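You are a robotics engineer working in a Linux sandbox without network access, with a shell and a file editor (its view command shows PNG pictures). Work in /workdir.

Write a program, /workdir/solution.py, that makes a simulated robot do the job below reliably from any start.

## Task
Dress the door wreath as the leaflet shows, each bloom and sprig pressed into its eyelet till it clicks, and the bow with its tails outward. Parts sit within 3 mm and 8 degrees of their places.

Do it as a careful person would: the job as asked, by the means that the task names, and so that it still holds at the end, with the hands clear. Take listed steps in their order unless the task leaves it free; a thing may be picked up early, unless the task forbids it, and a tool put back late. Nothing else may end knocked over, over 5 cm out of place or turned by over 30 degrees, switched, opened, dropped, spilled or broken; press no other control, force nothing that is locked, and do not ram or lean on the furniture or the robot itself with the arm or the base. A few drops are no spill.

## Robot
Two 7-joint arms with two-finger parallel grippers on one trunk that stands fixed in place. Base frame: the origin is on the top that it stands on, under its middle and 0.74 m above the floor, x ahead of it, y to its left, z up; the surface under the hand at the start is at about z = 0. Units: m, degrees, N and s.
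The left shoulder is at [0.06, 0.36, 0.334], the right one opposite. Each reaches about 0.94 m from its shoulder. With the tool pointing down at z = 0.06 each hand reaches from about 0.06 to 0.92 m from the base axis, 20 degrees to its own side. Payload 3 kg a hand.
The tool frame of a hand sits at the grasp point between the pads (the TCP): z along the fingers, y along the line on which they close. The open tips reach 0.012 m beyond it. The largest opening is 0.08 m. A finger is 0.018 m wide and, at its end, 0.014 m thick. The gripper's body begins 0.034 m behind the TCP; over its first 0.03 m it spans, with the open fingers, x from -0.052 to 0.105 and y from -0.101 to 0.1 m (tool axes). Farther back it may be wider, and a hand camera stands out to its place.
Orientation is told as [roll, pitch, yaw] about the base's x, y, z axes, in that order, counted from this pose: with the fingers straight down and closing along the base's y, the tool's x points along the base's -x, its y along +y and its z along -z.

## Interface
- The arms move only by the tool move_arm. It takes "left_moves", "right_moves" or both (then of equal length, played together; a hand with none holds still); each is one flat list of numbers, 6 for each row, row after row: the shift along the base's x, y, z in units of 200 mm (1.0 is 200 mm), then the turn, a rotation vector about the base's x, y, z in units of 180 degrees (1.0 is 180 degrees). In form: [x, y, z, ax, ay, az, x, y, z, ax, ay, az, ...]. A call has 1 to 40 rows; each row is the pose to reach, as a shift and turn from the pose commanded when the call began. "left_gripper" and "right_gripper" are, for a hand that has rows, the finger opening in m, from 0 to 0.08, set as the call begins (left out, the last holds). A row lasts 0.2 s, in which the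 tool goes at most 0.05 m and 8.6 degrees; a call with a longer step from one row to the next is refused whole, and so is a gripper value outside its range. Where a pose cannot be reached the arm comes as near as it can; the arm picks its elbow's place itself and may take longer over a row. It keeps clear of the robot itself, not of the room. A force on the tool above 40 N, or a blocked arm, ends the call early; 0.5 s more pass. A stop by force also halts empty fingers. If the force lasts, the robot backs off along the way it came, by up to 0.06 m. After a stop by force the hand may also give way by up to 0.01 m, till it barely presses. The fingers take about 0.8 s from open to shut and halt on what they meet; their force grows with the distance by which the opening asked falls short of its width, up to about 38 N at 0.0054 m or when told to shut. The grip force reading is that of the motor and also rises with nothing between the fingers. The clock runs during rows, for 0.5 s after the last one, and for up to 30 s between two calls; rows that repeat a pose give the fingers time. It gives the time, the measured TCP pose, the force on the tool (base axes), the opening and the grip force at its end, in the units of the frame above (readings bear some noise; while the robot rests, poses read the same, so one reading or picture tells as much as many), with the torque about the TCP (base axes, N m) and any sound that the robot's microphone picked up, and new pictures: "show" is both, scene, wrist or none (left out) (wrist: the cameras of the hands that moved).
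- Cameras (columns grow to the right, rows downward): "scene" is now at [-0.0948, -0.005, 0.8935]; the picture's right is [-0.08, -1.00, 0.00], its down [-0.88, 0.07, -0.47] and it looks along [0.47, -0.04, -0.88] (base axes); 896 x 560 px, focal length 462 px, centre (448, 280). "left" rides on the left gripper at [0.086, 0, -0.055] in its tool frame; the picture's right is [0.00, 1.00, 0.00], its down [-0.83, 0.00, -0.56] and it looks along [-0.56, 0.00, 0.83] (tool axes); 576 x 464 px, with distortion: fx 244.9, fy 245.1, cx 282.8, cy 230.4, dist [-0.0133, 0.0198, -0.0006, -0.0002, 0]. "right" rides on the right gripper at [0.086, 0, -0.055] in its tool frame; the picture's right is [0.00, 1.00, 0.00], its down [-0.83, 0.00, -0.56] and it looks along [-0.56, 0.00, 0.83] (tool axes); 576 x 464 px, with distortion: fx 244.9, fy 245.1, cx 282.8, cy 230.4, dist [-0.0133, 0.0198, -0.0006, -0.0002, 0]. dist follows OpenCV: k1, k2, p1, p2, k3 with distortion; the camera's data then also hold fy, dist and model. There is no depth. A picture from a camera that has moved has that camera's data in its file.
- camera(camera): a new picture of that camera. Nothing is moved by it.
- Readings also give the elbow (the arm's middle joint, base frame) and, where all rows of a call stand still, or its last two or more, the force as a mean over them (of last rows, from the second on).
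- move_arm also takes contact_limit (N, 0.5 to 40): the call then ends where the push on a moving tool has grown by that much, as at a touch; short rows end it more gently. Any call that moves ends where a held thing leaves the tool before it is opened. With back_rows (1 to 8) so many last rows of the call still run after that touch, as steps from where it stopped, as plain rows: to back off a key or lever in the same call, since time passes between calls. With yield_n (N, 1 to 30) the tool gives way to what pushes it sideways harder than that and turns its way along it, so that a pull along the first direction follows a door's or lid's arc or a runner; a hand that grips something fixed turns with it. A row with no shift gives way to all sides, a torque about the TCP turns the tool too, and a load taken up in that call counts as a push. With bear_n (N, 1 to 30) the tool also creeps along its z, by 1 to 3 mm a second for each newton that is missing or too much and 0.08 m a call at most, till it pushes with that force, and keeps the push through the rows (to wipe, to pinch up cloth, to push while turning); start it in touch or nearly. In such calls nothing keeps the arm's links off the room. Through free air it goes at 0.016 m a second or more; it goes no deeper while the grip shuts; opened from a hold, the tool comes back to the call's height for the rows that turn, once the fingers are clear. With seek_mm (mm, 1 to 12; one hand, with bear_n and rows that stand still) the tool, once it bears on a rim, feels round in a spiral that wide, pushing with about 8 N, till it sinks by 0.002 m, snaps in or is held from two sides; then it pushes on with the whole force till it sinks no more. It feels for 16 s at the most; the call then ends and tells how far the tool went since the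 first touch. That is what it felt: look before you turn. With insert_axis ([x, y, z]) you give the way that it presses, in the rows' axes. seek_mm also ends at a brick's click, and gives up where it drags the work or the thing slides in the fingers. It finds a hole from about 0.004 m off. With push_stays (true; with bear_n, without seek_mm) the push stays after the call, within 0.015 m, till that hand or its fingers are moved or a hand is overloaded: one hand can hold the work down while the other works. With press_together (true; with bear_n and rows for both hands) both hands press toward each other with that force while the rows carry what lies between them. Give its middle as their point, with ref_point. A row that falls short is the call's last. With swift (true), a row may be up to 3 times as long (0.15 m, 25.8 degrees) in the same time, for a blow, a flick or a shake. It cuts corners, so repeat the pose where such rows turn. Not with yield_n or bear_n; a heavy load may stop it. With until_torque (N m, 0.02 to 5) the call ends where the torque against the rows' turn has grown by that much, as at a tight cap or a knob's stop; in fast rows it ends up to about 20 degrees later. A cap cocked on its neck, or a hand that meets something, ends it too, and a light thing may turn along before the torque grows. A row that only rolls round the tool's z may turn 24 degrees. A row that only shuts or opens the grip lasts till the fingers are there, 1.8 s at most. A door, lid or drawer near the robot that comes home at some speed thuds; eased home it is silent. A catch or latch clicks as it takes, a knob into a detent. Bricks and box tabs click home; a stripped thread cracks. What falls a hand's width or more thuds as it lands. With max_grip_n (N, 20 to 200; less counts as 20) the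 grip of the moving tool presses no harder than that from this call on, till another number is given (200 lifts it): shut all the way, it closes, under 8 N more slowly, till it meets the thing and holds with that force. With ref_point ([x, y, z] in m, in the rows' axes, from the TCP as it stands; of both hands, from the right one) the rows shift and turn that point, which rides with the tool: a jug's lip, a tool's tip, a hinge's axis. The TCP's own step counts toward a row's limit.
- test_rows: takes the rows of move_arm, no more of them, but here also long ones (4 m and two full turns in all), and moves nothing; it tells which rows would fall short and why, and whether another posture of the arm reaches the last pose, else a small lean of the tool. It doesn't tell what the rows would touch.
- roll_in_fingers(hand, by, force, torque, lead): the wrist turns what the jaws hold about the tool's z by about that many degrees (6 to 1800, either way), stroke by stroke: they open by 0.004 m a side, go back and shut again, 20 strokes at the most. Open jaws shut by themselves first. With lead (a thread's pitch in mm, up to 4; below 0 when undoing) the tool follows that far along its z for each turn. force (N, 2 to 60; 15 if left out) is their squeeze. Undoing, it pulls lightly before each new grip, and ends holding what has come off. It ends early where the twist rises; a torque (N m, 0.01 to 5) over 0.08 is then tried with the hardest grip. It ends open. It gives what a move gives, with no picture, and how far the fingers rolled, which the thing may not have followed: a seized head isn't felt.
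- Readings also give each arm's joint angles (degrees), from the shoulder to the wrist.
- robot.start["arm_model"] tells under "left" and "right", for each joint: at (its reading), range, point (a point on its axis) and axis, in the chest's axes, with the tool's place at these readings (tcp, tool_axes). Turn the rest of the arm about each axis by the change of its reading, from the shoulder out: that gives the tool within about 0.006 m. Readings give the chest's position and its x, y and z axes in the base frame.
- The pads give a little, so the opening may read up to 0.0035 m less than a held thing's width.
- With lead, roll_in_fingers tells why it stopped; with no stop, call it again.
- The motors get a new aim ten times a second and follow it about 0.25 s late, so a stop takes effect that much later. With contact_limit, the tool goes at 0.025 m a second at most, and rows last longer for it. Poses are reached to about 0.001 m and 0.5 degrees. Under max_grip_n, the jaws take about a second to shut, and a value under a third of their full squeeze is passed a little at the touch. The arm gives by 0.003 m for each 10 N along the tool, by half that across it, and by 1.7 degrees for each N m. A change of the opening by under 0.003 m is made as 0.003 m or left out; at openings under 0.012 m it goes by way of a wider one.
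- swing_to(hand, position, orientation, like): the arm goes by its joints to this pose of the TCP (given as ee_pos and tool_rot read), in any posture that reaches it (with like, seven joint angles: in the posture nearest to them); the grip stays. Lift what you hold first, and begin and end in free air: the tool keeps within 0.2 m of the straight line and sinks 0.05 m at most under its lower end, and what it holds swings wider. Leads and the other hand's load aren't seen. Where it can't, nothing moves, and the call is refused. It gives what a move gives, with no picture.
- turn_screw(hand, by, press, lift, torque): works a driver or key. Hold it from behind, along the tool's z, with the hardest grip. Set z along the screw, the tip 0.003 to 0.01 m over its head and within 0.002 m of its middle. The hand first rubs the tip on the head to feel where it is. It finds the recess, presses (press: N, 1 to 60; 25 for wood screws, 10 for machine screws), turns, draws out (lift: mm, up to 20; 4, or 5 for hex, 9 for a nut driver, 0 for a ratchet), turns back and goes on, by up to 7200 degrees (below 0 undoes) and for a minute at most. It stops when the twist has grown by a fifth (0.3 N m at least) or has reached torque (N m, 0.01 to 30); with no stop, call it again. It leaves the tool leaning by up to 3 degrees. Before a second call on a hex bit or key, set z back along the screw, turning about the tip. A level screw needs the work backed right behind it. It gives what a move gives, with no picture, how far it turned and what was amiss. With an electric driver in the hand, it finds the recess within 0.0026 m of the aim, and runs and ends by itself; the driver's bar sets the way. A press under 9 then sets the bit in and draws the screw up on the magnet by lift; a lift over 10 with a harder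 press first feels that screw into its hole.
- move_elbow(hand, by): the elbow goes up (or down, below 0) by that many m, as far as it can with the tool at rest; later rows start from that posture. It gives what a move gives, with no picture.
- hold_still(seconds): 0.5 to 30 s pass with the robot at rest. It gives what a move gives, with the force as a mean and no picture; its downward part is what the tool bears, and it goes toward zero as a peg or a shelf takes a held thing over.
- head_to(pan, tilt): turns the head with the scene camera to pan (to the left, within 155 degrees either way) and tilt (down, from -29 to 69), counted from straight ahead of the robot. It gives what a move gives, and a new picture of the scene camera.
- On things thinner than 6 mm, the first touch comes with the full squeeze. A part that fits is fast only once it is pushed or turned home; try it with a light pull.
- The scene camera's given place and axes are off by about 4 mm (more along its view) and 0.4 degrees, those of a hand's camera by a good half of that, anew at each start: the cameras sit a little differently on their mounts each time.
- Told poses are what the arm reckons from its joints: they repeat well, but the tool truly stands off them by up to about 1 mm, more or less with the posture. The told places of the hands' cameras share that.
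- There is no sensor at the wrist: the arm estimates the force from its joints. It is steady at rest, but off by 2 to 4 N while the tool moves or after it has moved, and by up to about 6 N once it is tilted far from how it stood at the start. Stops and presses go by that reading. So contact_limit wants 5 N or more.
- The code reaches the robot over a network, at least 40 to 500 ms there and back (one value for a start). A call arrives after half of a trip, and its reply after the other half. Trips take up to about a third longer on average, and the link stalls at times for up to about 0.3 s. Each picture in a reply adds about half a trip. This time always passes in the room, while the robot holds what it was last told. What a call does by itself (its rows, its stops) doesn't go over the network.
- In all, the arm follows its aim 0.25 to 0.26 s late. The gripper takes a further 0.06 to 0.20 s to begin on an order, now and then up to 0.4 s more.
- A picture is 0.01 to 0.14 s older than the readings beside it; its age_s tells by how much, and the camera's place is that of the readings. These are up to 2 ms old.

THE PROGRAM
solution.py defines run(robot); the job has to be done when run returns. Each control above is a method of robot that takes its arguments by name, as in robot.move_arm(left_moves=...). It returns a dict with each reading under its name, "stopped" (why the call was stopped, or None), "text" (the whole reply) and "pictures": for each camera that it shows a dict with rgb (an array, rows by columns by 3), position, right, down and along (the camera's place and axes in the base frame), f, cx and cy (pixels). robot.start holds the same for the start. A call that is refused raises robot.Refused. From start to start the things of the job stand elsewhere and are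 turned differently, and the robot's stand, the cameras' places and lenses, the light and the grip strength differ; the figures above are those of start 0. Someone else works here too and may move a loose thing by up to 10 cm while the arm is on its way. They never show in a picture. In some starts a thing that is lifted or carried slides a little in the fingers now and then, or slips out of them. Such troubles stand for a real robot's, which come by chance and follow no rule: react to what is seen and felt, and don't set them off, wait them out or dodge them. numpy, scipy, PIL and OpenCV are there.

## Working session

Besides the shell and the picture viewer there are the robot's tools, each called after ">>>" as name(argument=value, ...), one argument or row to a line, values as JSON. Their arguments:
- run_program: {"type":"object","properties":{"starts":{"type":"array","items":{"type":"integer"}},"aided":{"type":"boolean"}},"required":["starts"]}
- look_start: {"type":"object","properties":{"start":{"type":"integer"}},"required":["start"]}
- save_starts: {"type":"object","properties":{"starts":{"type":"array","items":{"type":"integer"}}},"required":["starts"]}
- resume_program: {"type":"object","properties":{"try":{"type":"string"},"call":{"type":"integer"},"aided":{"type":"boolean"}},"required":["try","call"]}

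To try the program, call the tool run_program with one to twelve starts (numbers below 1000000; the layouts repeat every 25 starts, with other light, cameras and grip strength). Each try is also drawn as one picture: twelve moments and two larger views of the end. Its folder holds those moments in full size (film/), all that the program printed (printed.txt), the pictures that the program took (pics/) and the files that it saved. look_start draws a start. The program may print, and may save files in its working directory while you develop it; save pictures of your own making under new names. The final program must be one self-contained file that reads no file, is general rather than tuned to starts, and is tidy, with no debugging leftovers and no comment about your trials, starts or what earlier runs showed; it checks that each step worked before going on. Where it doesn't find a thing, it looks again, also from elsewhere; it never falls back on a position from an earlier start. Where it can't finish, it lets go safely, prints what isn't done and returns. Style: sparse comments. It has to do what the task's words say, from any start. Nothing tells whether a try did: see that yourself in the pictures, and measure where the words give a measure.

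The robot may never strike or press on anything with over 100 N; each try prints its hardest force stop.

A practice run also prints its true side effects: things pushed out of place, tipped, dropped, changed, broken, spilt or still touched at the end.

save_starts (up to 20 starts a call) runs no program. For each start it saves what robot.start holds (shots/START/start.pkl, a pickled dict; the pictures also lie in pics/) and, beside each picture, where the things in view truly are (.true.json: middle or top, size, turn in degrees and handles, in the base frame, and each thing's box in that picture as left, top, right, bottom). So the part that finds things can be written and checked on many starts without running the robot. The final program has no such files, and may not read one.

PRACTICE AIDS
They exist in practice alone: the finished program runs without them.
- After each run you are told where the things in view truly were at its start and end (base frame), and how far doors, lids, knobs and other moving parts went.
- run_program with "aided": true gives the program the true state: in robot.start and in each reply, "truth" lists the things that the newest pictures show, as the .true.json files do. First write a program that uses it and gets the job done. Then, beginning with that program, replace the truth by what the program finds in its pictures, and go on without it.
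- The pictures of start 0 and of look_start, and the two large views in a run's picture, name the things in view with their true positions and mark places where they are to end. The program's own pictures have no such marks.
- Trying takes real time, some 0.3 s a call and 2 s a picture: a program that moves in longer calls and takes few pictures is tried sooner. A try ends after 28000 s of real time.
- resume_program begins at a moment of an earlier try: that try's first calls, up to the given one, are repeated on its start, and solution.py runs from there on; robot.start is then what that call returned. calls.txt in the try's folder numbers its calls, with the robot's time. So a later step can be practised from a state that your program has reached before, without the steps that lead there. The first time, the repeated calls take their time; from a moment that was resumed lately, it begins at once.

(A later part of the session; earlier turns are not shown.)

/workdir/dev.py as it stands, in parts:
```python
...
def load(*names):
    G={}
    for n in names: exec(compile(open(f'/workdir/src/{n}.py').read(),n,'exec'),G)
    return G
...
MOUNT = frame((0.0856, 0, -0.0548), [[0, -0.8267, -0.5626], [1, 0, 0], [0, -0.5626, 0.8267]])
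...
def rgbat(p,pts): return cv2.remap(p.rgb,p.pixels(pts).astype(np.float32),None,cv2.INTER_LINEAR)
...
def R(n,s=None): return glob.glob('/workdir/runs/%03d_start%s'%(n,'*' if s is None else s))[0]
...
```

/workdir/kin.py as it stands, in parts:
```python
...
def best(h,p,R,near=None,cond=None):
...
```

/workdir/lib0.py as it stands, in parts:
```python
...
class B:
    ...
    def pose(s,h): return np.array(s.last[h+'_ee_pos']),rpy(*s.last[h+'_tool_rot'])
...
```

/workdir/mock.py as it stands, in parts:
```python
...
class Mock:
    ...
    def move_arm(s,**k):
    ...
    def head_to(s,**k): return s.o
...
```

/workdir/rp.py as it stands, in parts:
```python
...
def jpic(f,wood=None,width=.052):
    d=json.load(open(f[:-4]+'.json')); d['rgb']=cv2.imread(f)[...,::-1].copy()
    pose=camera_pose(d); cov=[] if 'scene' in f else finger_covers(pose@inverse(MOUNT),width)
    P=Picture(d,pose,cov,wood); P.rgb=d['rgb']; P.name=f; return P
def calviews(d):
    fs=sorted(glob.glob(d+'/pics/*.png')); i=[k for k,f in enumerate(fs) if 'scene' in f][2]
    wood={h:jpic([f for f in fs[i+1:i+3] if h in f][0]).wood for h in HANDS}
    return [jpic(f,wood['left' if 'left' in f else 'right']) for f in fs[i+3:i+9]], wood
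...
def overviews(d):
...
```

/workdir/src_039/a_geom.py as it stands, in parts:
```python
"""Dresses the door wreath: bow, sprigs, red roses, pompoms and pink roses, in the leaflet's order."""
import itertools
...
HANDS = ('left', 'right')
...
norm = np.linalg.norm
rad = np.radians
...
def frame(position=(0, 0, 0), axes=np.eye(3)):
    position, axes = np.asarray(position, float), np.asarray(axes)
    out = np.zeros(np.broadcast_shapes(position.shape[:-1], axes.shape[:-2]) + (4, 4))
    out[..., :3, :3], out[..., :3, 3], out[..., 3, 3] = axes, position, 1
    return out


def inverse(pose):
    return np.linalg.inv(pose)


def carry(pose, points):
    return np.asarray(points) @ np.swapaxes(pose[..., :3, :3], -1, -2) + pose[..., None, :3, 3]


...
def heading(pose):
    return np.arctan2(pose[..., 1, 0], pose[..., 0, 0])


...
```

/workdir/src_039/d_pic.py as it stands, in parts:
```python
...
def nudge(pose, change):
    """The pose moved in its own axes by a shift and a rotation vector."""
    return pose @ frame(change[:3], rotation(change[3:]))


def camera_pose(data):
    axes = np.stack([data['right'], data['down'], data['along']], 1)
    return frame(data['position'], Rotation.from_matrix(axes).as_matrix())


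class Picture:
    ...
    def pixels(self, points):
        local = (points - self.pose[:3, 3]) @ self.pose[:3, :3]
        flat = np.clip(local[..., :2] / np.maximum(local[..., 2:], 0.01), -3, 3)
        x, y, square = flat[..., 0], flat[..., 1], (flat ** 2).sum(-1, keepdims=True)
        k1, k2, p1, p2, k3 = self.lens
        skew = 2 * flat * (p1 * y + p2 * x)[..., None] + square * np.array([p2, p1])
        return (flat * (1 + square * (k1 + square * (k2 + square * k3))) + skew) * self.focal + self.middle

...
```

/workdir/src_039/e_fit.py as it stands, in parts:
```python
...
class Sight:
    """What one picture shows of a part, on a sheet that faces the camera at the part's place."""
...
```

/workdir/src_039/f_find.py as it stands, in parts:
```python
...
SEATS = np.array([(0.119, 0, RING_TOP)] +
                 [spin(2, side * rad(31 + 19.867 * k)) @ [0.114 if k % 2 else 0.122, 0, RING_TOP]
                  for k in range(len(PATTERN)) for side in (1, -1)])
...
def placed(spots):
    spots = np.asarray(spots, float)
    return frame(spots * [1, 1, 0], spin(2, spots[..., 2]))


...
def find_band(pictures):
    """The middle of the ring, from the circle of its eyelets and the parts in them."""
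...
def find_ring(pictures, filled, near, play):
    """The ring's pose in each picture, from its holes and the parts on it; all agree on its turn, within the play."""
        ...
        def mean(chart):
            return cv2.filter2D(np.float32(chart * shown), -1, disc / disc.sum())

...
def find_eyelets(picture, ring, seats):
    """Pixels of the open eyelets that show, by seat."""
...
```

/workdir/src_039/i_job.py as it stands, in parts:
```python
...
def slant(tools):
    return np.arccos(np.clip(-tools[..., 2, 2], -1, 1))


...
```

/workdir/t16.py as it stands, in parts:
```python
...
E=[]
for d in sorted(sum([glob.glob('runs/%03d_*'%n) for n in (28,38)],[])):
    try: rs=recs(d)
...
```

View /workdir/v/a.png

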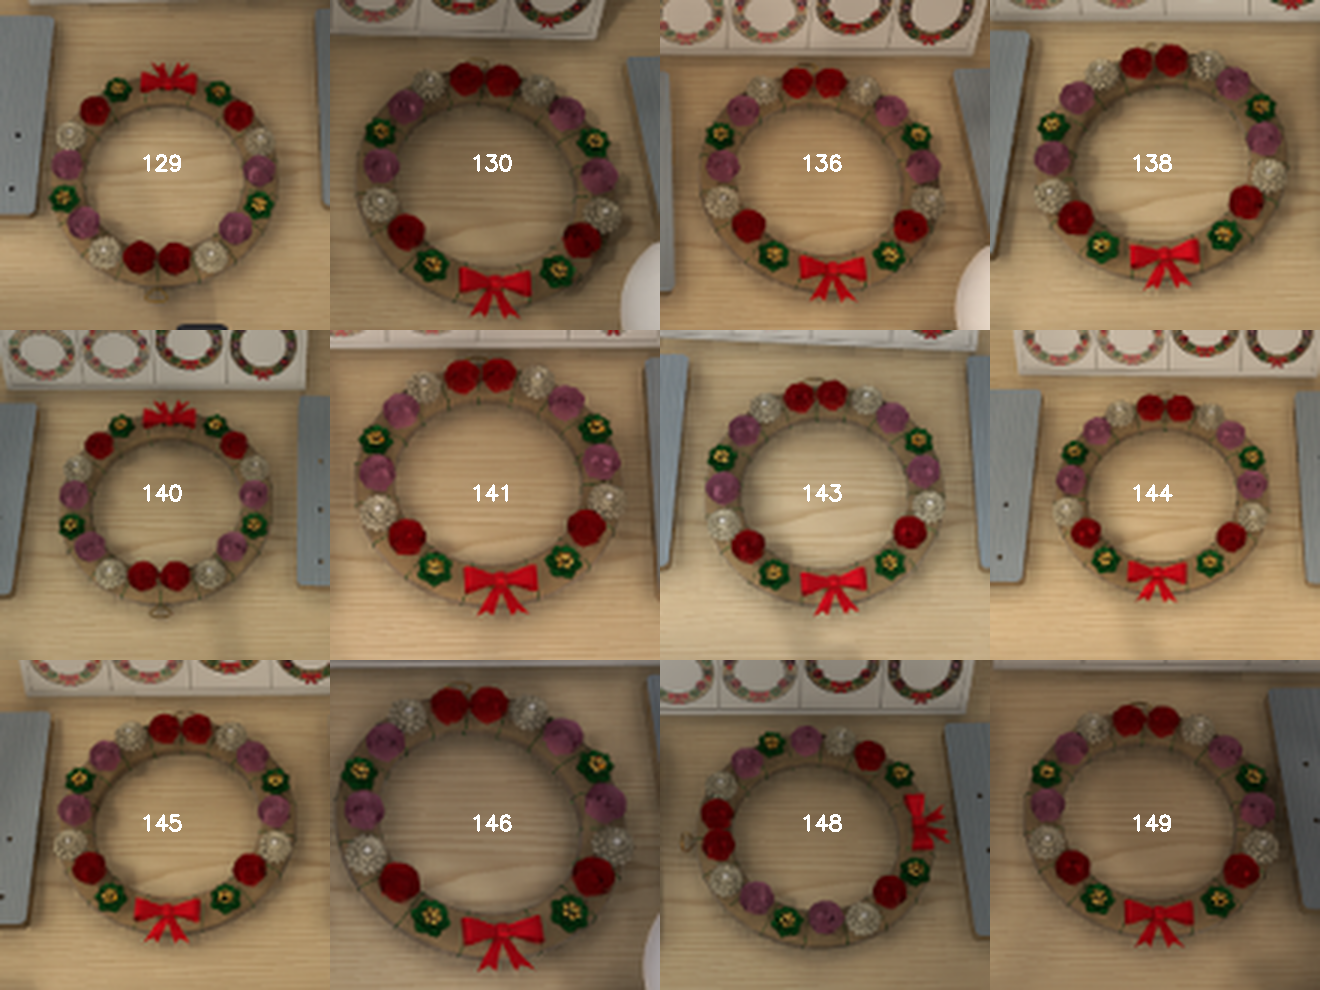

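```bash
cd /workdir && sed -n 36,70p runs/039_start129/calls.txt | tr '\n' '|'; echo; cat > t17.py <<'E'
from rp import *
import sys
d=R(int(sys.argv[1]),sys.argv[2]); a,b=int(sys.argv[3]),int(sys.argv[4])
fs=[f for f in sorted(glob.glob(d+'/pics/*.png')) if a<=int(f.split('/')[-1][:3])<=b and 'scene' not in f][:15]
T=[]
for f in fs:
    im=cv2.resize(cv2.imread(f)[...,::-1],(300,242)); cv2.putText(im,f.split('/')[-1][:5],(4,18),0,.6,(255,255,0),2); T.append(im)
while len(T)%5: T.append(T[0]*0)
sv('a',np.vstack([np.hstack(T[i:i+5]) for i in range(0,len(T),5)]))
E
python t17.py 39 129 36 80
```

```text
36 87.3 s move_arm|37 89.7 s move_arm|38 90.5 s move_arm|39 92.2 s move_arm|40 93.7 s move_arm|41 95.2 s move_arm|42 97.5 s swing_to|43 98.4 s move_arm|44 103.2 s swing_to|45 104.1 s move_arm|46 108.2 s swing_to|47 109.2 s move_arm|48 111.2 s test_rows|49 112.5 s move_arm|50 115.1 s test_rows|51 117.6 s move_arm|52 119.6 s move_arm|53 120.8 s move_arm|54 122.3 s move_arm|55 126.3 s swing_to|56 126.5 s test_rows|57 127.9 s move_arm|58 129.0 s move_arm|59 134.5 s swing_to|60 135.9 s move_arm|61 138.6 s move_arm|62 139.4 s move_arm|63 140.7 s move_arm|64 142.2 s move_arm|65 143.6 s move_arm|66 144.8 s move_arm|67 147.0 s swing_to|68 149.1 s swing_to|69 150.2 s head_to|70 151.2 s move_arm|
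```

View /workdir/v/a.png

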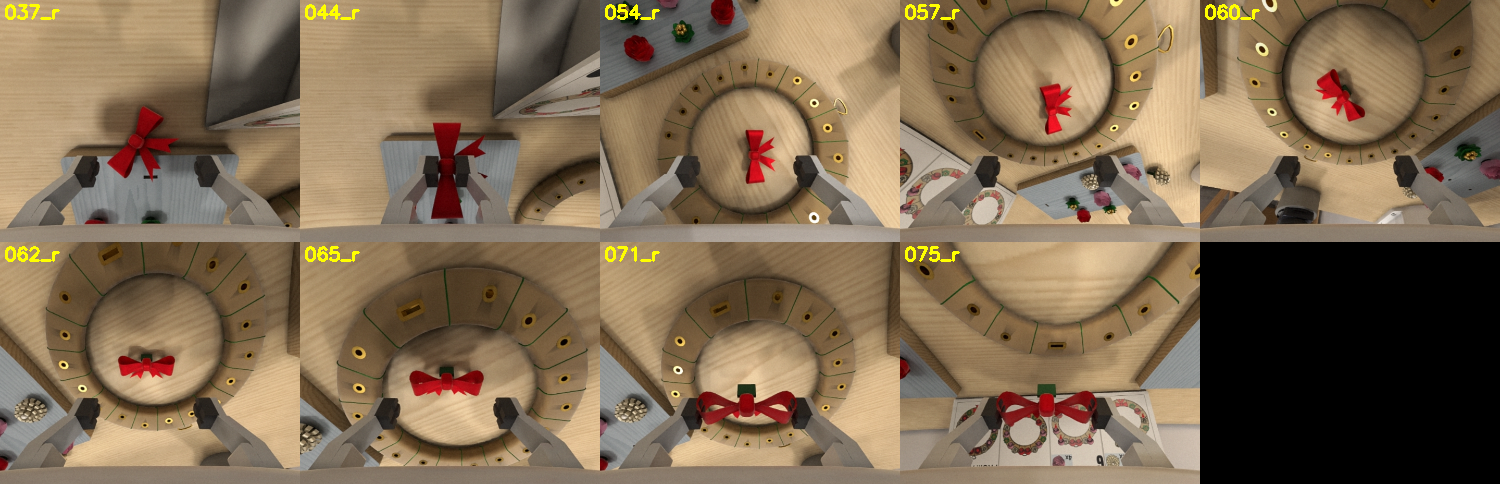

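```bash
cd /workdir && cat > t18.py <<'E'
from rp import *
import sys
d=R(int(sys.argv[1]),sys.argv[2]); a,b=int(sys.argv[3]),int(sys.argv[4]); c=[float(x) for x in sys.argv[5:8]]
V,w=calviews(d)
for f in sorted(glob.glob(d+'/pics/*.png')):
    if a<=int(f.split('/')[-1][:3])<=b and 'scene' not in f:
        p=jpic(f,w['left' if 'left' in f else 'right']); best=(0,)
        for dx in (-.025,.025):
          for dy in (-.025,.025):
            r=find_ring([p],set(),placed([c[0]+dx,c[1]+dy,rad(c[2])]),rad(9))[0]; n=len(find_eyelets(p,r,range(17)))
            if n>best[0]: best=(n,np.round(r[:2,3]*1e3).astype(int),round(np.degrees(heading(r))))
        t=p.pose@inverse(MOUNT)
        if best[0]>3: print(f.split('/')[-1][:5],best,'tool',np.round(t[:3,3]*1e3).astype(int),'slant %.0f'%np.degrees(slant(t)))
E
python t18.py 39 129 10 130 .30 .035 -2
```

```text
011_l (16, array([323,  27]), -3) tool [307  45 148] slant 0
014_l (15, array([319,  27]), -2) tool [333  14 147] slant 0
017_l (15, array([321,  30]), -2) tool [297  16 147] slant 0
021_r (15, array([319,  28]), -2) tool [334  22 147] slant 0
024_r (15, array([319,  27]), -1) tool [295  27 147] slant 0
026_r (15, array([320,  26]), -2) tool [313   5 147] slant 0
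054_r (10, array([319,  25]), -3) tool [320  42 106] slant 42
057_r (10, array([320,  28]), -1) tool [320  36 118] slant 0
060_r (12, array([320,  29]), -1) tool [303  29 117] slant 0
062_r (12, array([320,  28]), -2) tool [314  43 104] slant 10
065_r (8, array([273,  44]), -2) tool [314  42  63] slant 10
071_r (12, array([273,  44]), -2) tool [314  42 104] slant 11
075_r (5, array([275,  38]), -2) tool [386  25 112] slant 10
085_r (12, array([277,  44]), -2) tool [319  35 103] slant 10
091_l (15, array([276,  44]), -3) tool [270 359 500] slant 15
091_r (14, array([273,  40]), -2) tool [ 269 -363  500] slant 15
095_r (12, array([277,  44]), -2) tool [431  26 189] slant 0
097_r (15, array([276,  45]), -2) tool [290  52 146] slant 0
099_r (13, array([276,  44]), -2) tool [331  47 117] slant 0
102_r (10, array([277,  41]), -2) tool [322  35 117] slant 0
104_r (13, array([276,  43]), -2) tool [314  45  98] slant 5
107_r (11, array([277,  43]), -2) tool [314  45  57] slant 5
112_r (13, array([278,  44]), -2) tool [314  45 100] slant 5
121_r (12, array([278,  44]), -3) tool [271  34 101] slant 5
123_r (13, array([279,  45]), -2) tool [279  38 113] slant 0
126_r (10, array([276,  42]), -2) tool [327  51 117] slant 0
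128_r (11, array([279,  44]), -2) tool [315  39 104] slant 10
130_r (9, array([276,  43]), -1) tool [314  39  64] slant 10
```

```bash
cd /workdir && sed -n 36,62p runs/039_start138/calls.txt | tr '\n' '|'; echo; sed -n 158,186p runs/039_start138/calls.txt | tr '\n' '|'; echo; python t18.py 39 138 10 215 .345 .125 182 | cut -c1-90
```

```text
36 109.3 s move_arm|37 111.2 s move_arm|38 113.0 s move_arm|39 116.0 s swing_to|40 119.2 s swing_to|41 119.7 s test_rows|42 121.5 s move_arm|43 123.8 s move_arm|44 125.9 s move_arm|45 127.5 s move_arm|46 129.3 s move_arm|47 147.2 s move_arm|48 149.5 s move_arm|49 150.7 s move_arm|50 152.3 s move_arm|51 154.1 s move_arm|52 156.0 s move_arm|53 160.8 s swing_to|54 162.0 s move_arm|55 165.9 s swing_to|56 169.2 s swing_to|57 170.4 s move_arm|58 183.8 s swing_to|59 188.7 s swing_to|60 190.4 s move_arm|61 191.8 s test_rows|62 193.4 s move_arm|
158 428.6 s move_arm|159 430.4 s move_arm|160 433.8 s swing_to|161 436.9 s swing_to|162 437.5 s test_rows|163 439.6 s move_arm|164 441.5 s move_arm|165 443.2 s move_arm|166 445.1 s move_arm|167 462.7 s move_arm|168 464.2 s move_arm|169 465.8 s move_arm|170 467.3 s swing_to|171 467.8 s test_rows|172 469.2 s move_arm|173 471.4 s move_arm|174 476.5 s swing_to|175 479.2 s swing_to|176 481.8 s move_arm|177 484.6 s move_arm|178 485.7 s move_arm|179 487.3 s move_arm|180 488.9 s move_arm|181 490.6 s move_arm|182 492.3 s move_arm|183 497.7 s swing_to|184 500.3 s swing_to|185 501.8 s head_to|186 503.4 s move_arm|
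011_l (15, array([349, 121]), -177) tool [348 143 148] slant 0
014_l (15, array([347, 124]), -178) tool [331 110 148] slant 0
017_l (15, array([344, 122]), -178) tool [369 112 147] slant 0
022_r (14, array([350, 118]), -178) tool [351  98 147] slant 0
025_r (16, array([349, 125]), -178) tool [370 132 147] slant 0
029_r (15, array([344, 121]), -178) tool [331 132 148] slant 0
043_l (7, array([343, 120]), -179) tool [481 401 110] slant 10
053_l (6, array([341, 119]), -178) tool [480 401 110] slant 10
058_l (8, array([345, 120]), -178) tool [279 119 112] slant 10
059_l (4, array([345, 122]), -177) tool [229 117  93] slant 11
060_l (4, array([346, 123]), -178) tool [229 118  60] slant 11
070_l (4, array([346, 119]), -177) tool [230 113 112] slant 11
101_l (8, array([348, 121]), -177) tool [341 115  97] slant 50
108_r (11, array([349, 116]), -177) tool [345 116 105] slant 0
110_r (12, array([349, 124]), -176) tool [348 122 115] slant 0
114_r (9, array([350, 115]), -177) tool [348 132  94] slant 43
116_r (10, array([349, 115]), -177) tool [348 133  54] slant 43
122_r (10, array([349, 115]), -177) tool [348 132  94] slant 41
131_r (10, array([351, 118]), -177) tool [345 115  98] slant 15
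133_r (11, array([351, 119]), -177) tool [343 119 105] slant 0
135_r (13, array([344, 115]), -176) tool [339 119 115] slant 0
138_r (9, array([348, 115]), -177) tool [334 128  98] slant 53
140_r (7, array([348, 116]), -177) tool [334 128  57] slant 53
146_r (9, array([348, 115]), -177) tool [334 127  97] slant 53
198_r (4, array([348, 122]), -178) tool [388 234  96] slant 25
200_r (4, array([345, 126]), 180) tool [388 235  62] slant 25
206_r (6, array([345, 132]), -174) tool [385 236 105] slant 25
209_r (5, array([346, 132]), -174) tool [388 235  95] slant 25
```

```bash
cd /workdir && cp solution.py /tmp/final_039.py && tail -1 runs/039_start146/calls.txt runs/039_start130/calls.txt 2>/dev/null; for s in 146 130; do tail -n1 runs/039_start$s/calls.txt; done; cat > probe_end.py <<'E'
def run(robot):
    seen = {}
    for o in (robot.head_to(pan=0, tilt=65), robot.move_arm(left_moves=[0.0] * 6, show='wrist'),
              robot.move_arm(right_moves=[0.0] * 6, show='wrist')):
        for t in o['truth']:
            seen[tuple(t['centre'])] = t
    print('; '.join('%s %s tilt %s' % (t['name'].split()[-1], list(t['centre']), t.get('tilt')) for t in seen.values()
                    if 'board' not in t['name'] and 'leaflet' not in t['name']))
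E
cp probe_end.py solution.py
```

```text
503 871.1 s swing_to
551 1029.7 s swing_to
```

>>> resume_program(
  try="039_start146",
  call=510,
  aided=true,
)

```text
refused: call: 1 to 503 in that try
```

>>> resume_program(
  try="039_start130",
  call=555,
  aided=true,
)

```text
refused: call: 1 to 551 in that try
```

```bash
cd /workdir && cp /tmp/final_039.py solution.py && md5sum solution.py; cat runs/0{25,26,27,28,29,30,38}_*/dev.txt | grep FINAL | grep -o "z[0-9]* t[0-9]*" | sort | uniq -c | sort -k2,2 -k3,3V | awk '{printf "%s %s:%s  ", $2,$3,$1}'
```

```text
924207acd6deb5b0810c7c1b93e6873b  solution.py
z27 t0:504  z27 t1:84  z27 t2:1  z29 t0:422  z29 t1:90  z29 t2:8  z32 t1:1  
```

```bash
cd /workdir && cp probe_end.py solution.py; grep -l "z32 t1" runs/*/dev.txt
```

```text
runs/025_start9/dev.txt
```

>>> resume_program(
  try="039_start146",
  call=503,
  aided=true,
)

```text
start 146: the program ran to its end; ended at 872 s after 3 calls; force stops 0; side effects: none; picture: runs/040_start146/film.png
truly, at the start (base frame, m): wreath ring middle [0.308, -0.226, 0.01], turned -89.0 degrees; leaf sprig middle [0.281, 0.155, 0.025], turned -158.0 degrees; wreath rose middle [0.213, -0.434, 0.027], turned -92.0 degrees; pompom flower middle [0.279, -0.581, 0.025], turned -92.0 degrees; wreath rose middle [0.207, -0.022, 0.027], turned -90.0 degrees; leaf sprig middle [0.476, 0.144, 0.013], turned -59.0 degrees; wreath rose middle [0.282, -0.509, 0.027], turned -92.0 degrees; pompom flower middle [0.109, 0.018, 0.019], turned -122.0 degrees; wreath rose middle [0.351, 0.122, 0.027], turned -90.0 degrees; leaf sprig middle [0.285, -0.437, 0.025], turned -92.0 degrees; wreath rose middle [0.207, 0.122, 0.027], turned -90.0 degrees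; pompom flower middle [0.279, -0.022, 0.025], turned -90.0 degrees; wreath rose middle [0.207, -0.578, 0.027], turned -92.0 degrees; leaf sprig middle [0.354, -0.512, 0.025], turned -92.0 degrees; wreath rose middle [0.279, 0.05, 0.027], turned -90.0 degrees; wreath rose middle [0.357, -0.44, 0.027], turned -92.0 degrees
truly, at the end (base frame, m): wreath ring middle [0.311, -0.206, 0.01], turned -90.0 degrees; leaf sprig middle [0.343, -0.091, 0.027], turned 156.0 degrees; wreath rose middle [0.413, -0.185, 0.029], turned 48.0 degrees; pompom flower middle [0.265, -0.098, 0.034], turned -35.0 degrees; wreath rose middle [0.299, -0.136, 0.017], turned -169.0 degrees; leaf sprig middle [0.345, -0.32, 0.027], turned -85.0 degrees; wreath rose middle [0.303, -0.177, 0.017], turned -12.0 degrees; pompom flower middle [0.109, 0.018, 0.019], turned -122.0 degrees; wreath rose middle [0.229, -0.118, 0.029], turned -144.0 degrees; leaf sprig middle [0.196, -0.144, 0.027], turned 10.0 degrees; wreath rose middle [0.233, 0.023, 0.035], turned -92.0 degrees; pompom flower middle [0.408, -0.283, 0.039], turned 108.0 degrees; wreath rose middle [0.378, -0.31, 0.041], turned 108.0 degrees; leaf sprig middle [0.207, -0.264, 0.031], turned -33.0 degrees; wreath rose middle [0.307, -0.342, 0.041], turned -74.0 degrees; pompom flower middle [0.268, -0.354, 0.014], turned -95.0 degrees
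ring [0.311, -0.206, 0.01] tilt 0; sprig [0.343, -0.091, 0.027] tilt 0; rose [0.413, -0.185, 0.029] tilt 0; flower [0.265, -0.098, 0.034] tilt 49; rose [0.299, -0.136, 0.017] tilt 84; sprig [0.345, -0.32, 0.027] tilt 0; rose [0.303, -0.177, 0.017] tilt 84; flower [0.109, 0.018, 0.019] tilt 0; rose [0.229, -0.118, 0.029] tilt 0; sprig [0.196, -0.144, 0.027] tilt 0; rose [0.233, 0.023, 0.035] tilt 84; flower [0.408, -0.283, 0.039] tilt 0; rose [0.378, -0.31, 0.041] tilt 0; sprig [0.207, -0.264, 0.031] tilt 47; rose [0.307, -0.342, 0.041] tilt 0; flower [0.268, -0.354, 0.014] tilt 49
```

>>> resume_program(
  try="039_start130",
  call=551,
  aided=true,
)

```text
start 130: the program ran to its end; ended at 1033 s after 3 calls; force stops 1, the hardest at 40 N; side effects: none; picture: runs/041_start130/film.png
truly, at the start (base frame, m): wreath ring middle [0.309, -0.23, 0.01], turned -92.0 degrees; leaf sprig middle [0.279, 0.127, 0.025], turned -88.0 degrees; wreath rose middle [0.206, -0.443, 0.027], turned -89.0 degrees; pompom flower middle [0.282, -0.585, 0.025], turned -89.0 degrees; wreath rose middle [0.212, -0.019, 0.027], turned -88.0 degrees; leaf sprig middle [0.416, -0.055, 0.013], turned 158.0 degrees; wreath rose middle [0.28, -0.513, 0.027], turned -89.0 degrees; pompom flower middle [0.061, 0.07, 0.019], turned -105.0 degrees; wreath rose middle [0.351, 0.13, 0.027], turned -88.0 degrees; leaf sprig middle [0.344, -0.637, 0.013], turned 174.0 degrees; wreath rose middle [0.207, 0.125, 0.027], turned -88.0 degrees; pompom flower middle [0.284, -0.017, 0.025], turned -88.0 degrees; leaf sprig middle [0.352, -0.512, 0.025], turned -89.0 degrees; wreath rose middle [0.282, 0.055, 0.027], turned -88.0 degrees; wreath rose middle [0.35, -0.44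, 0.027], turned -89.0 degrees; wreath bow middle [0.416, 0.06, 0.021], turned -88.0 degrees
truly, at the end (base frame, m): wreath ring middle [0.317, -0.228, 0.01], turned -94.0 degrees; leaf sprig middle [0.199, -0.283, 0.027], turned -83.0 degrees; wreath rose middle [0.23, -0.311, 0.029], turned -45.0 degrees; pompom flower middle [0.26, -0.069, 0.019], turned 32.0 degrees; wreath rose middle [0.367, -0.323, 0.041], turned -104.0 degrees; leaf sprig middle [0.207, -0.158, 0.027], turned 39.0 degrees; wreath rose middle [0.305, -0.119, 0.041], turned 31.0 degrees; pompom flower middle [0.416, -0.173, 0.033], turned 172.0 degrees; wreath rose middle [0.241, -0.134, 0.029], turned -161.0 degrees; leaf sprig middle [0.357, -0.116, 0.027], turned 55.0 degrees; wreath rose middle [0.418, -0.254, 0.029], turned -112.0 degrees; pompom flower middle [0.27, -0.34, 0.032], turned 98.0 degrees; wreath rose middle [0.476, -0.617, 0.022], turned 103.0 degrees; leaf sprig middle [0.342, -0.344, 0.027], turned 151.0 degrees; wreath rose middle [0.304, -0.348, 0.035], turned -53.0 degrees; pompom flower middle [0.409, -0.295, 0.027], turned 27.0 degrees
ring [0.317, -0.228, 0.01] tilt 0; sprig [0.199, -0.283, 0.027] tilt 0; rose [0.23, -0.311, 0.029] tilt 0; flower [0.26, -0.069, 0.019] tilt 156; rose [0.367, -0.323, 0.041] tilt 0; sprig [0.207, -0.158, 0.027] tilt 0; rose [0.305, -0.119, 0.041] tilt 0; flower [0.416, -0.173, 0.033] tilt 4; rose [0.241, -0.134, 0.029] tilt 0; sprig [0.357, -0.116, 0.027] tilt 0; rose [0.418, -0.254, 0.029] tilt 0; flower [0.27, -0.34, 0.032] tilt 41; rose [0.476, -0.617, 0.022] tilt 123; sprig [0.342, -0.344, 0.027] tilt 0; rose [0.304, -0.348, 0.035] tilt 51; flower [0.409, -0.295, 0.027] tilt 0
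```

```bash
cd /workdir && cp /tmp/final_039.py solution.py && md5sum solution.py
```

```text
924207acd6deb5b0810c7c1b93e6873b  solution.py
```

```bash
cd /workdir && cat > t19.py <<'E'
from rp import *
P={146:[(.34,-.112,27),(.413,-.204,29),(.257,-.114,27),(.298,-.114,29),(.348,-.341,27),(.372,-.139,29),(.405,-.163,27),(.226,-.142,29),(.195,-.169,27),(.232,-.319,30),(.409,-.285,27),(.378,-.312,29),(.199,-.294,27),(.307,-.342,29),(.265,-.345,27)],
130:[(.191,-.291,27),(.223,-.318,29),(.263,-.117,27),(.369,-.323,29),(.197,-.166,27),(.305,-.119,29),(.407,-.177,28),(.23,-.142,29),(.346,-.121,27),(.41,-.258,29),(.253,-.347,27),(.376,-.15,29),(.336,-.349,27),(.295,-.347,29),(.402,-.298,27)]}
rows=[]
for s,p in P.items():
    p=np.array(p)
    def res(x):
        S=carry(placed(x),SEATS)[:,:2]; k=norm(p[:,None,:2]-S,axis=2).argmin(1); return (p[:,:2]-S[k]).ravel()*1e3
    x=least_squares(res,[p[:,0].mean()-.005,p[:,1].mean(),np.pi],x_scale=1e-3).x
    print(s,np.round(norm(res(x).reshape(-1,2),axis=1),1),'odd one',[i for i,z in enumerate(p[:,2]) if z in(28,30)])
    i=[i for i,z in enumerate(p[:,2]) if z in(28,30)][0]; c=np.r_[p[i,:2],.03]; kind='red rose' if s==146 else 'pompom'
    d=R(39,s); V,w=calviews(d); T=[]
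    fs=[f for f in sorted(glob.glob(d+'/pics/*.png')) if 'scene' not in f][::-1]
    for f in fs[:70]:
        j=json.load(open(f[:-4]+'.json')); pose=camera_pose(j); l=(c-pose[:3,3])@pose[:3,:3]
        if norm(l)<.2 and l[2]>0 and abs(l[0]/l[2])<.9 and -.75<l[1]/l[2]<.3 and len(T)<6:
            q=jpic(f,w['left' if 'left' in f else 'right']); S=Sight(q,kind,c,.05,(),.0005)
            steps=(np.arange(-S.half,S.half)+.5)/S.focal; pts=S.eye+S.axes[:,2]+steps[None,:,None]*S.axes[:,0]+steps[:,None,None]*S.axes[:,1]
            im=cv2.resize(rgbat(q,pts),(220,220)); cv2.putText(im,f.split('/')[-1][:5],(4,18),0,.6,(255,255,0),2); T.append(im)
    while len(T)<6: T.append(np.zeros((220,220,3),np.uint8))
    rows.append(np.hstack(T))
sv('a',np.vstack(rows))
E
python t19.py
```

```text
146 [0.3 0.4 0.3 0.4 0.3 0.5 0.6 0.3 0.5 0.5 0.3 0.2 0.4 0.5 0.6] odd one [9]
130 [0.6 0.5 0.7 0.5 0.2 0.5 0.2 0.5 0.2 0.4 0.6 0.5 0.3 0.2 0.4] odd one [6]
```

View /workdir/v/a.png

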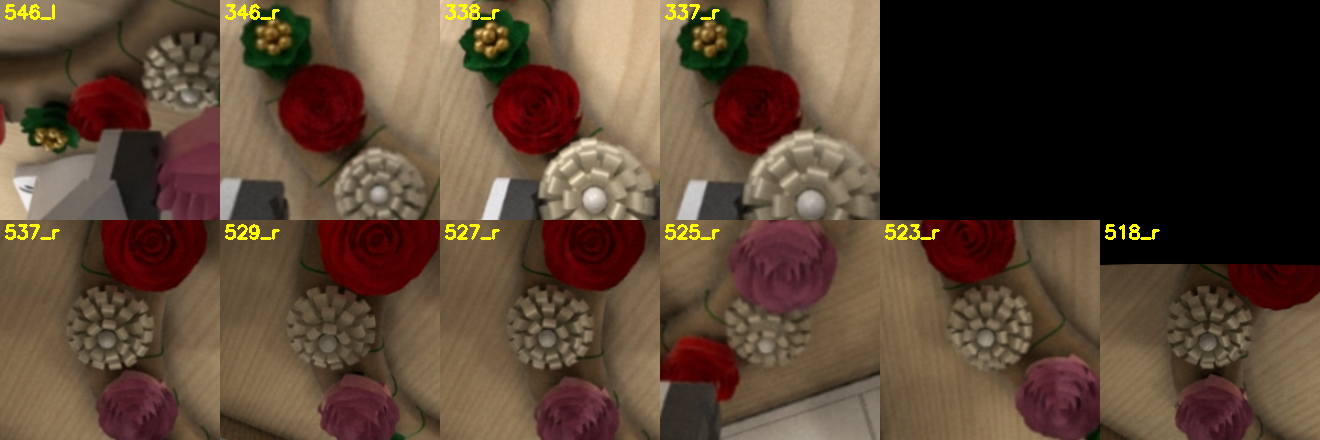

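```bash
cd /workdir && cat > t20.py <<'E'
from rp import *
def cal(V,near):
    views=[('left' if 'left' in p.name else 'right',p) for p in V]
    rings=find_ring(V,set(),near,np.pi); seen=[find_eyelets(p,r,range(17)) for p,r in zip(V,rings)]
    def residuals(x):
        seats,out=carry(rings[0]@placed(x[12:]),SEATS),[x[:12]/np.tile([.006]*3+[.012]*3,2)]
        for (hand,p),e in zip(views,seen):
            cam=nudge(p.pose,x[:12].reshape(2,6)[HANDS.index(hand)]); px=p.pixels(carry(p.pose@inverse(cam),seats))
            out+=[px[s]-q for s,q in e.items()]
        return np.concatenate(out)
    fit=least_squares(residuals,np.zeros(15),loss='soft_l1',f_scale=.7,x_scale=1e-3)
    cut=np.cumsum([2*len(e) for e in seen])[:-1]
    return np.median(np.abs(fit.fun[12:])),[round(float(np.median(np.abs(r))),2) for r in np.split(fit.fun[12:],cut)],[len(e) for e in seen],rings
M=[]
for d in sorted(sum([glob.glob('runs/%03d_*'%n) for n in (30,33,34,35,39)],[])):
    for k,(P,fs) in enumerate(overviews(d)[:2 if '143' in d else 1]):
        w={'left':P[1].wood,'right':P[2].wood}
        if k: allf=sorted(glob.glob(d+'/pics/*.png')); i=allf.index(fs[0]); fs=allf[i+1:i+7]
        V=[jpic(f,w['left' if 'left' in f else 'right']) for f in fs]
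        m,per,n,rings=cal(V,frame(find_band(P))); M.append(m)
        if m>.33 or '143' in d: print(d,round(m,2),per,n,[np.round(np.r_[r[:2,3]*1e3,np.degrees(heading(r))]).astype(int).tolist() for r in rings])
print(np.round(np.percentile(M,[0,50,90,100]),2))
E
timeout 570 python t20.py
```

```text
runs/030_start52 0.4 [0.45, 0.44, 0.3, 0.25, 0.43, 1.36] [14, 14, 15, 15, 16, 15] [[281, -180, 179], [284, -175, 180], [288, -180, 180], [286, -176, -180], [286, -176, -180], [286, -178, -180]]
runs/030_start54 0.48 [0.54, 0.42, 0.5, 0.55, 0.58, 0.38] [15, 16, 15, 15, 15, 14] [[319, 31, -3], [322, 30, -2], [319, 30, -2], [320, 30, -2], [319, 29, -3], [321, 29, -3]]
runs/030_start57 0.79 [0.77, 0.71, 0.92, 0.89, 1.84, 0.57] [16, 16, 14, 15, 15, 15] [[353, -180, -177], [351, -182, -177], [351, -179, -177], [352, -179, -176], [357, -178, -176], [353, -178, -177]]
runs/030_start58 0.48 [0.49, 0.39, 0.43, 0.68, 0.69, 0.5] [14, 15, 15, 14, 14, 15] [[355, -169, -179], [353, -172, 180], [351, -169, -180], [354, -172, 180], [356, -169, 180], [355, -173, -180]]
runs/030_start62 0.56 [0.54, 1.39, 0.26, 0.54, 0.62, 0.72] [15, 15, 13, 15, 15, 14] [[346, 28, -178], [341, 28, -178], [343, 30, -179], [342, 32, -178], [345, 30, -178], [341, 29, -178]]
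runs/030_start64 0.67 [0.65, 0.54, 0.77, 0.63, 0.59, 0.72] [16, 15, 14, 14, 15, 15] [[352, -85, 178], [357, -84, 178], [357, -91, 178], [353, -84, 178], [353, -85, 178], [354, -85, 178]]
runs/030_start65 0.6 [0.64, 0.6, 0.42, 0.63, 0.56, 0.55] [14, 15, 14, 14, 14, 15] [[349, 113, 0], [351, 114, 0], [352, 112, 0], [353, 114, 0], [346, 110, -1], [353, 108, -1]]
runs/030_start66 0.44 [0.38, 0.59, 0.39, 0.41, 0.6, 0.37] [13, 15, 15, 14, 15, 14] [[357, -73, -179], [354, -78, -179], [351, -72, -179], [356, -75, -179], [354, -74, -179], [353, -73, -179]]
runs/030_start67 0.66 [0.92, 0.96, 0.5, 0.46, 0.57, 0.64] [16, 15, 16, 15, 15, 16] [[348, 25, -175], [348, 28, -176], [351, 26, -176], [350, 27, -176], [351, 28, -177], [351, 27, -176]]
runs/030_start71 0.4 [0.33, 0.28, 0.34, 0.94, 0.62, 0.28] [15, 14, 15, 12, 15, 13] [[299, -225, -180], [297, -226, -179], [298, -221, -178], [301, -229, -179], [299, -220, -180], [299, -221, -179]]
runs/030_start99 0.43 [0.52, 0.4, 0.3, 0.5, 0.59, 0.49] [14, 15, 15, 14, 12, 14] [[342, -177, 180], [339, -182, 179], [338, -179, 179], [336, -180, 179], [343, -184, 179], [340, -177, 179]]
runs/033_start100 0.58 [0.77, 0.45, 0.55, 0.59, 0.49, 0.54] [15, 15, 14, 15, 14, 14] [[328, 11, 180], [326, 12, 179], [326, 10, 179], [329, 10, 180], [329, 11, -180], [327, 10, 180]]
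runs/033_start101 0.48 [0.47, 0.44, 0.3, 0.72, 0.49, 0.37] [16, 15, 14, 15, 14, 16] [[345, -166, 180], [344, -164, 180], [347, -166, 179], [348, -165, 180], [344, -165, 180], [346, -167, 180]]
runs/033_start103 0.54 [0.68, 0.52, 0.46, 0.4, 0.58, 0.55] [15, 16, 15, 16, 14, 14] [[327, -79, 175], [332, -79, 175], [328, -85, 174], [327, -82, 175], [324, -79, 174], [330, -78, 175]]
runs/033_start104 0.34 [0.54, 0.38, 0.34, 0.34, 0.24, 0.3] [15, 13, 15, 15, 15, 14] [[317, 33, -2], [325, 30, -2], [317, 28, -3], [324, 34, -2], [315, 30, -3], [323, 28, -2]]
runs/033_start107 0.73 [0.56, 0.58, 0.55, 1.06, 0.79, 0.66] [16, 15, 14, 15, 14, 15] [[349, -178, -177], [353, -176, -177], [354, -182, -176], [354, -180, -176], [356, -176, -176], [352, -178, -177]]
runs/033_start109 0.55 [0.87, 0.66, 0.54, 0.56, 0.36, 0.43] [16, 16, 15, 15, 15, 15] [[342, 11, 180], [342, 11, 180], [341, 10, 180], [338, 11, 180], [340, 11, 180], [338, 9, 180]]
runs/033_start110 0.51 [0.6, 0.35, 0.28, 0.31, 1.04, 0.85] [14, 15, 15, 15, 14, 14] [[303, -169, 177], [302, -168, 177], [303, -166, 177], [307, -168, 177], [304, -165, 177], [303, -172, 177]]
runs/034_start112 0.43 [0.55, 0.38, 0.42, 0.47, 0.41, 0.44] [15, 15, 14, 15, 15, 16] [[346, 29, -178], [348, 32, -177], [345, 32, -178], [345, 32, -178], [347, 29, -178], [343, 29, -178]]
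runs/034_start113 0.4 [0.33, 0.45, 0.5, 0.48, 0.27, 0.39] [15, 14, 15, 14, 15, 15] [[347, 119, -178], [347, 123, -178], [344, 120, -178], [344, 120, -178], [345, 121, -178], [345, 121, -177]]
runs/034_start114 0.44 [0.66, 0.44, 0.43, 0.39, 0.46, 0.4] [15, 15, 15, 14, 16, 15] [[357, -82, 178], [355, -88, 178], [361, -87, 178], [353, -88, 178], [359, -87, 178], [353, -84, 177]]
runs/034_start115 0.7 [0.66, 0.77, 0.54, 0.62, 0.71, 1.39] [13, 15, 14, 13, 15, 14] [[349, 116, 0], [352, 115, 0], [350, 112, 0], [357, 112, -1], [353, 110, -1], [353, 112, -1]]
runs/034_start116 0.68 [0.92, 0.7, 0.59, 0.51, 1.01, 0.67] [15, 14, 15, 15, 14, 15] [[355, -79, -179], [357, -75, -179], [352, -73, -180], [351, -79, -179], [357, -77, -179], [351, -70, -178]]
runs/034_start117 0.48 [0.45, 0.59, 0.54, 0.34, 0.6, 0.41] [15, 14, 16, 15, 14, 16] [[353, 26, -175], [349, 23, -175], [347, 26, -176], [347, 20, -176], [348, 25, -176], [351, 20, -176]]
runs/034_start118 0.65 [0.63, 0.77, 0.3, 0.86, 0.69, 0.46] [15, 15, 12, 15, 16, 14] [[324, 25, -175], [320, 26, -175], [324, 26, -176], [326, 25, -175], [319, 25, -175], [323, 20, -175]]
runs/034_start119 0.7 [0.69, 1.0, 0.59, 1.0, 0.74, 0.54] [15, 14, 15, 15, 15, 15] [[352, 32, 179], [353, 32, 178], [352, 31, 178], [351, 34, 178], [359, 32, 179], [354, 28, 179]]
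runs/034_start120 0.43 [0.24, 0.41, 0.62, 0.41, 0.47, 0.37] [13, 14, 15, 13, 15, 15] [[360, 136, 180], [358, 134, -180], [362, 134, -180], [364, 136, 180], [358, 138, 180], [358, 133, 180]]
runs/034_start122 0.39 [0.48, 0.33, 0.44, 0.36, 0.42, 0.27] [16, 15, 15, 14, 15, 15] [[346, 120, -178], [347, 118, -178], [348, 120, -178], [343, 121, -179], [345, 118, -178], [347, 122, -179]]
runs/034_start123 0.55 [0.49, 0.54, 0.59, 0.68, 0.43, 0.63] [15, 15, 14, 15, 15, 15] [[359, -90, -88], [359, -86, -87], [361, -87, -87], [359, -92, -86], [359, -87, -86], [364, -88, -87]]
runs/039_start129 0.59 [0.63, 0.72, 0.43, 0.73, 0.85, 0.44] [16, 15, 15, 15, 15, 15] [[323, 30, -2], [319, 27, -2], [321, 30, -2], [319, 28, -2], [319, 27, -1], [320, 26, -2]]
runs/039_start130 0.35 [0.24, 0.23, 0.31, 0.19, 0.75, 0.72] [16, 15, 15, 16, 15, 15] [[299, -226, 178], [301, -230, 178], [297, -230, 178], [300, -226, 178], [301, -226, 178], [301, -228, 178]]
runs/039_start138 0.45 [0.45, 0.46, 0.4, 0.68, 0.53, 0.34] [15, 15, 15, 14, 16, 15] [[348, 120, -178], [347, 124, -178], [344, 122, -178], [350, 118, -178], [349, 125, -178], [343, 121, -178]]
runs/039_start140 0.7 [0.5, 0.7, 0.82, 0.58, 0.63, 0.94] [16, 15, 15, 16, 15, 15] [[349, 111, 0], [352, 112, 0], [350, 110, 0], [350, 114, 0], [348, 113, 0], [348, 111, -1]]
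runs/039_start143 1.08 [0.72, 1.52, 0.97, 1.01, 0.7, 0.76] [14, 15, 14, 15, 14, 15] [[322, 23, -175], [318, 27, -175], [322, 27, -174], [319, 30, -175], [319, 27, -175], [315, 29, -175]]
runs/039_start143 0.83 [0.61, 1.43, 0.8, 2.17, 0.52, 1.03] [16, 15, 14, 15, 15, 15] [[318, 22, -176], [319, 28, -175], [322, 27, -174], [319, 30, -175], [319, 26, -175], [318, 28, -175]]
runs/039_start144 0.43 [0.38, 0.63, 0.4, 0.47, 0.43, 0.37] [16, 15, 13, 15, 15, 15] [[357, 29, 179], [351, 32, 179], [352, 25, 178], [353, 29, 179], [353, 29, 179], [351, 28, 178]]
runs/039_start145 0.8 [0.67, 0.75, 0.82, 0.82, 0.91, 0.72] [14, 14, 15, 16, 15, 14] [[360, 133, 180], [361, 133, 180], [360, 136, -180], [362, 135, -180], [365, 132, -179], [365, 137, -179]]
runs/039_start146 0.45 [0.46, 0.29, 0.35, 0.31, 0.7, 1.08] [15, 15, 15, 16, 15, 16] [[301, -224, -179], [300, -231, -179], [293, -226, -179], [295, -230, -179], [294, -228, -179], [297, -229, -179]]
runs/039_start148 0.54 [0.56, 0.45, 0.65, 0.48, 0.56, 0.58] [15, 15, 14, 14, 16, 15] [[356, -89, -87], [356, -86, -87], [361, -88, -87], [359, -82, -86], [353, -86, -87], [358, -89, -86]]
runs/039_start149 0.51 [0.6, 0.29, 0.36, 0.34, 0.74, 0.55] [15, 15, 14, 15, 16, 15] [[335, -183, 178], [340, -178, 179], [342, -185, 178], [340, -182, 178], [338, -181, 179], [339, -184, 178]]
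[0.18 0.48 0.71 1.08]
```

```bash
cd /workdir && md5sum solution.py /tmp/final_039.py && wc -l solution.py && grep -n "#" solution.py | head -100 && grep -nE "open\(|pickle|imwrite|imread|truth|np\.load|np\.save|import " solution.py
```

```text
924207acd6deb5b0810c7c1b93e6873b  solution.py
924207acd6deb5b0810c7c1b93e6873b  /tmp/final_039.py
1739 solution.py
26:# A picture or a fit that yields nothing usable counts as a setback too.
91:# ---------------------------------------------------------------- arms
153:# ---------------------------------------------------------------- clearance and paths
155:# Balls (link, x, y, z, radius) that cover the right arm; the left one is its mirror image.
180:# A box, or with a bend a disc or ring of that mean radius; its edges are rounded by the pad.
336:# ---------------------------------------------------------------- moving
425:# ---------------------------------------------------------------- pictures
543:# ---------------------------------------------------------------- the parts' shapes and poses
545:# A part's frame has its origin at the stem's tip and z toward the head; a bow's tails point along y. Sizes in mm.
702:# ---------------------------------------------------------------- finding things on the table
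707:# The leaflet's pattern, from the bow's slot round either half of the ring; the ring's x points at the slot.
901:# ---------------------------------------------------------------- what is known of the table
1005:# ---------------------------------------------------------------- looking
1247:        # One camera cannot tell a shift along the tool's x from one along its z.
1259:# ---------------------------------------------------------------- choosing grips and places
1368:        # The tilt that is left when the hand has turned the part as far up as it can.
1433:            # Tilted past its balance, a part rolls onto its head.
1441:# ---------------------------------------------------------------- the job
2:import itertools
3:from collections import namedtuple
5:import cv2
6:import numpy as np
7:from scipy.optimize import least_squares, minimize
8:from scipy.spatial.transform import Rotation
```

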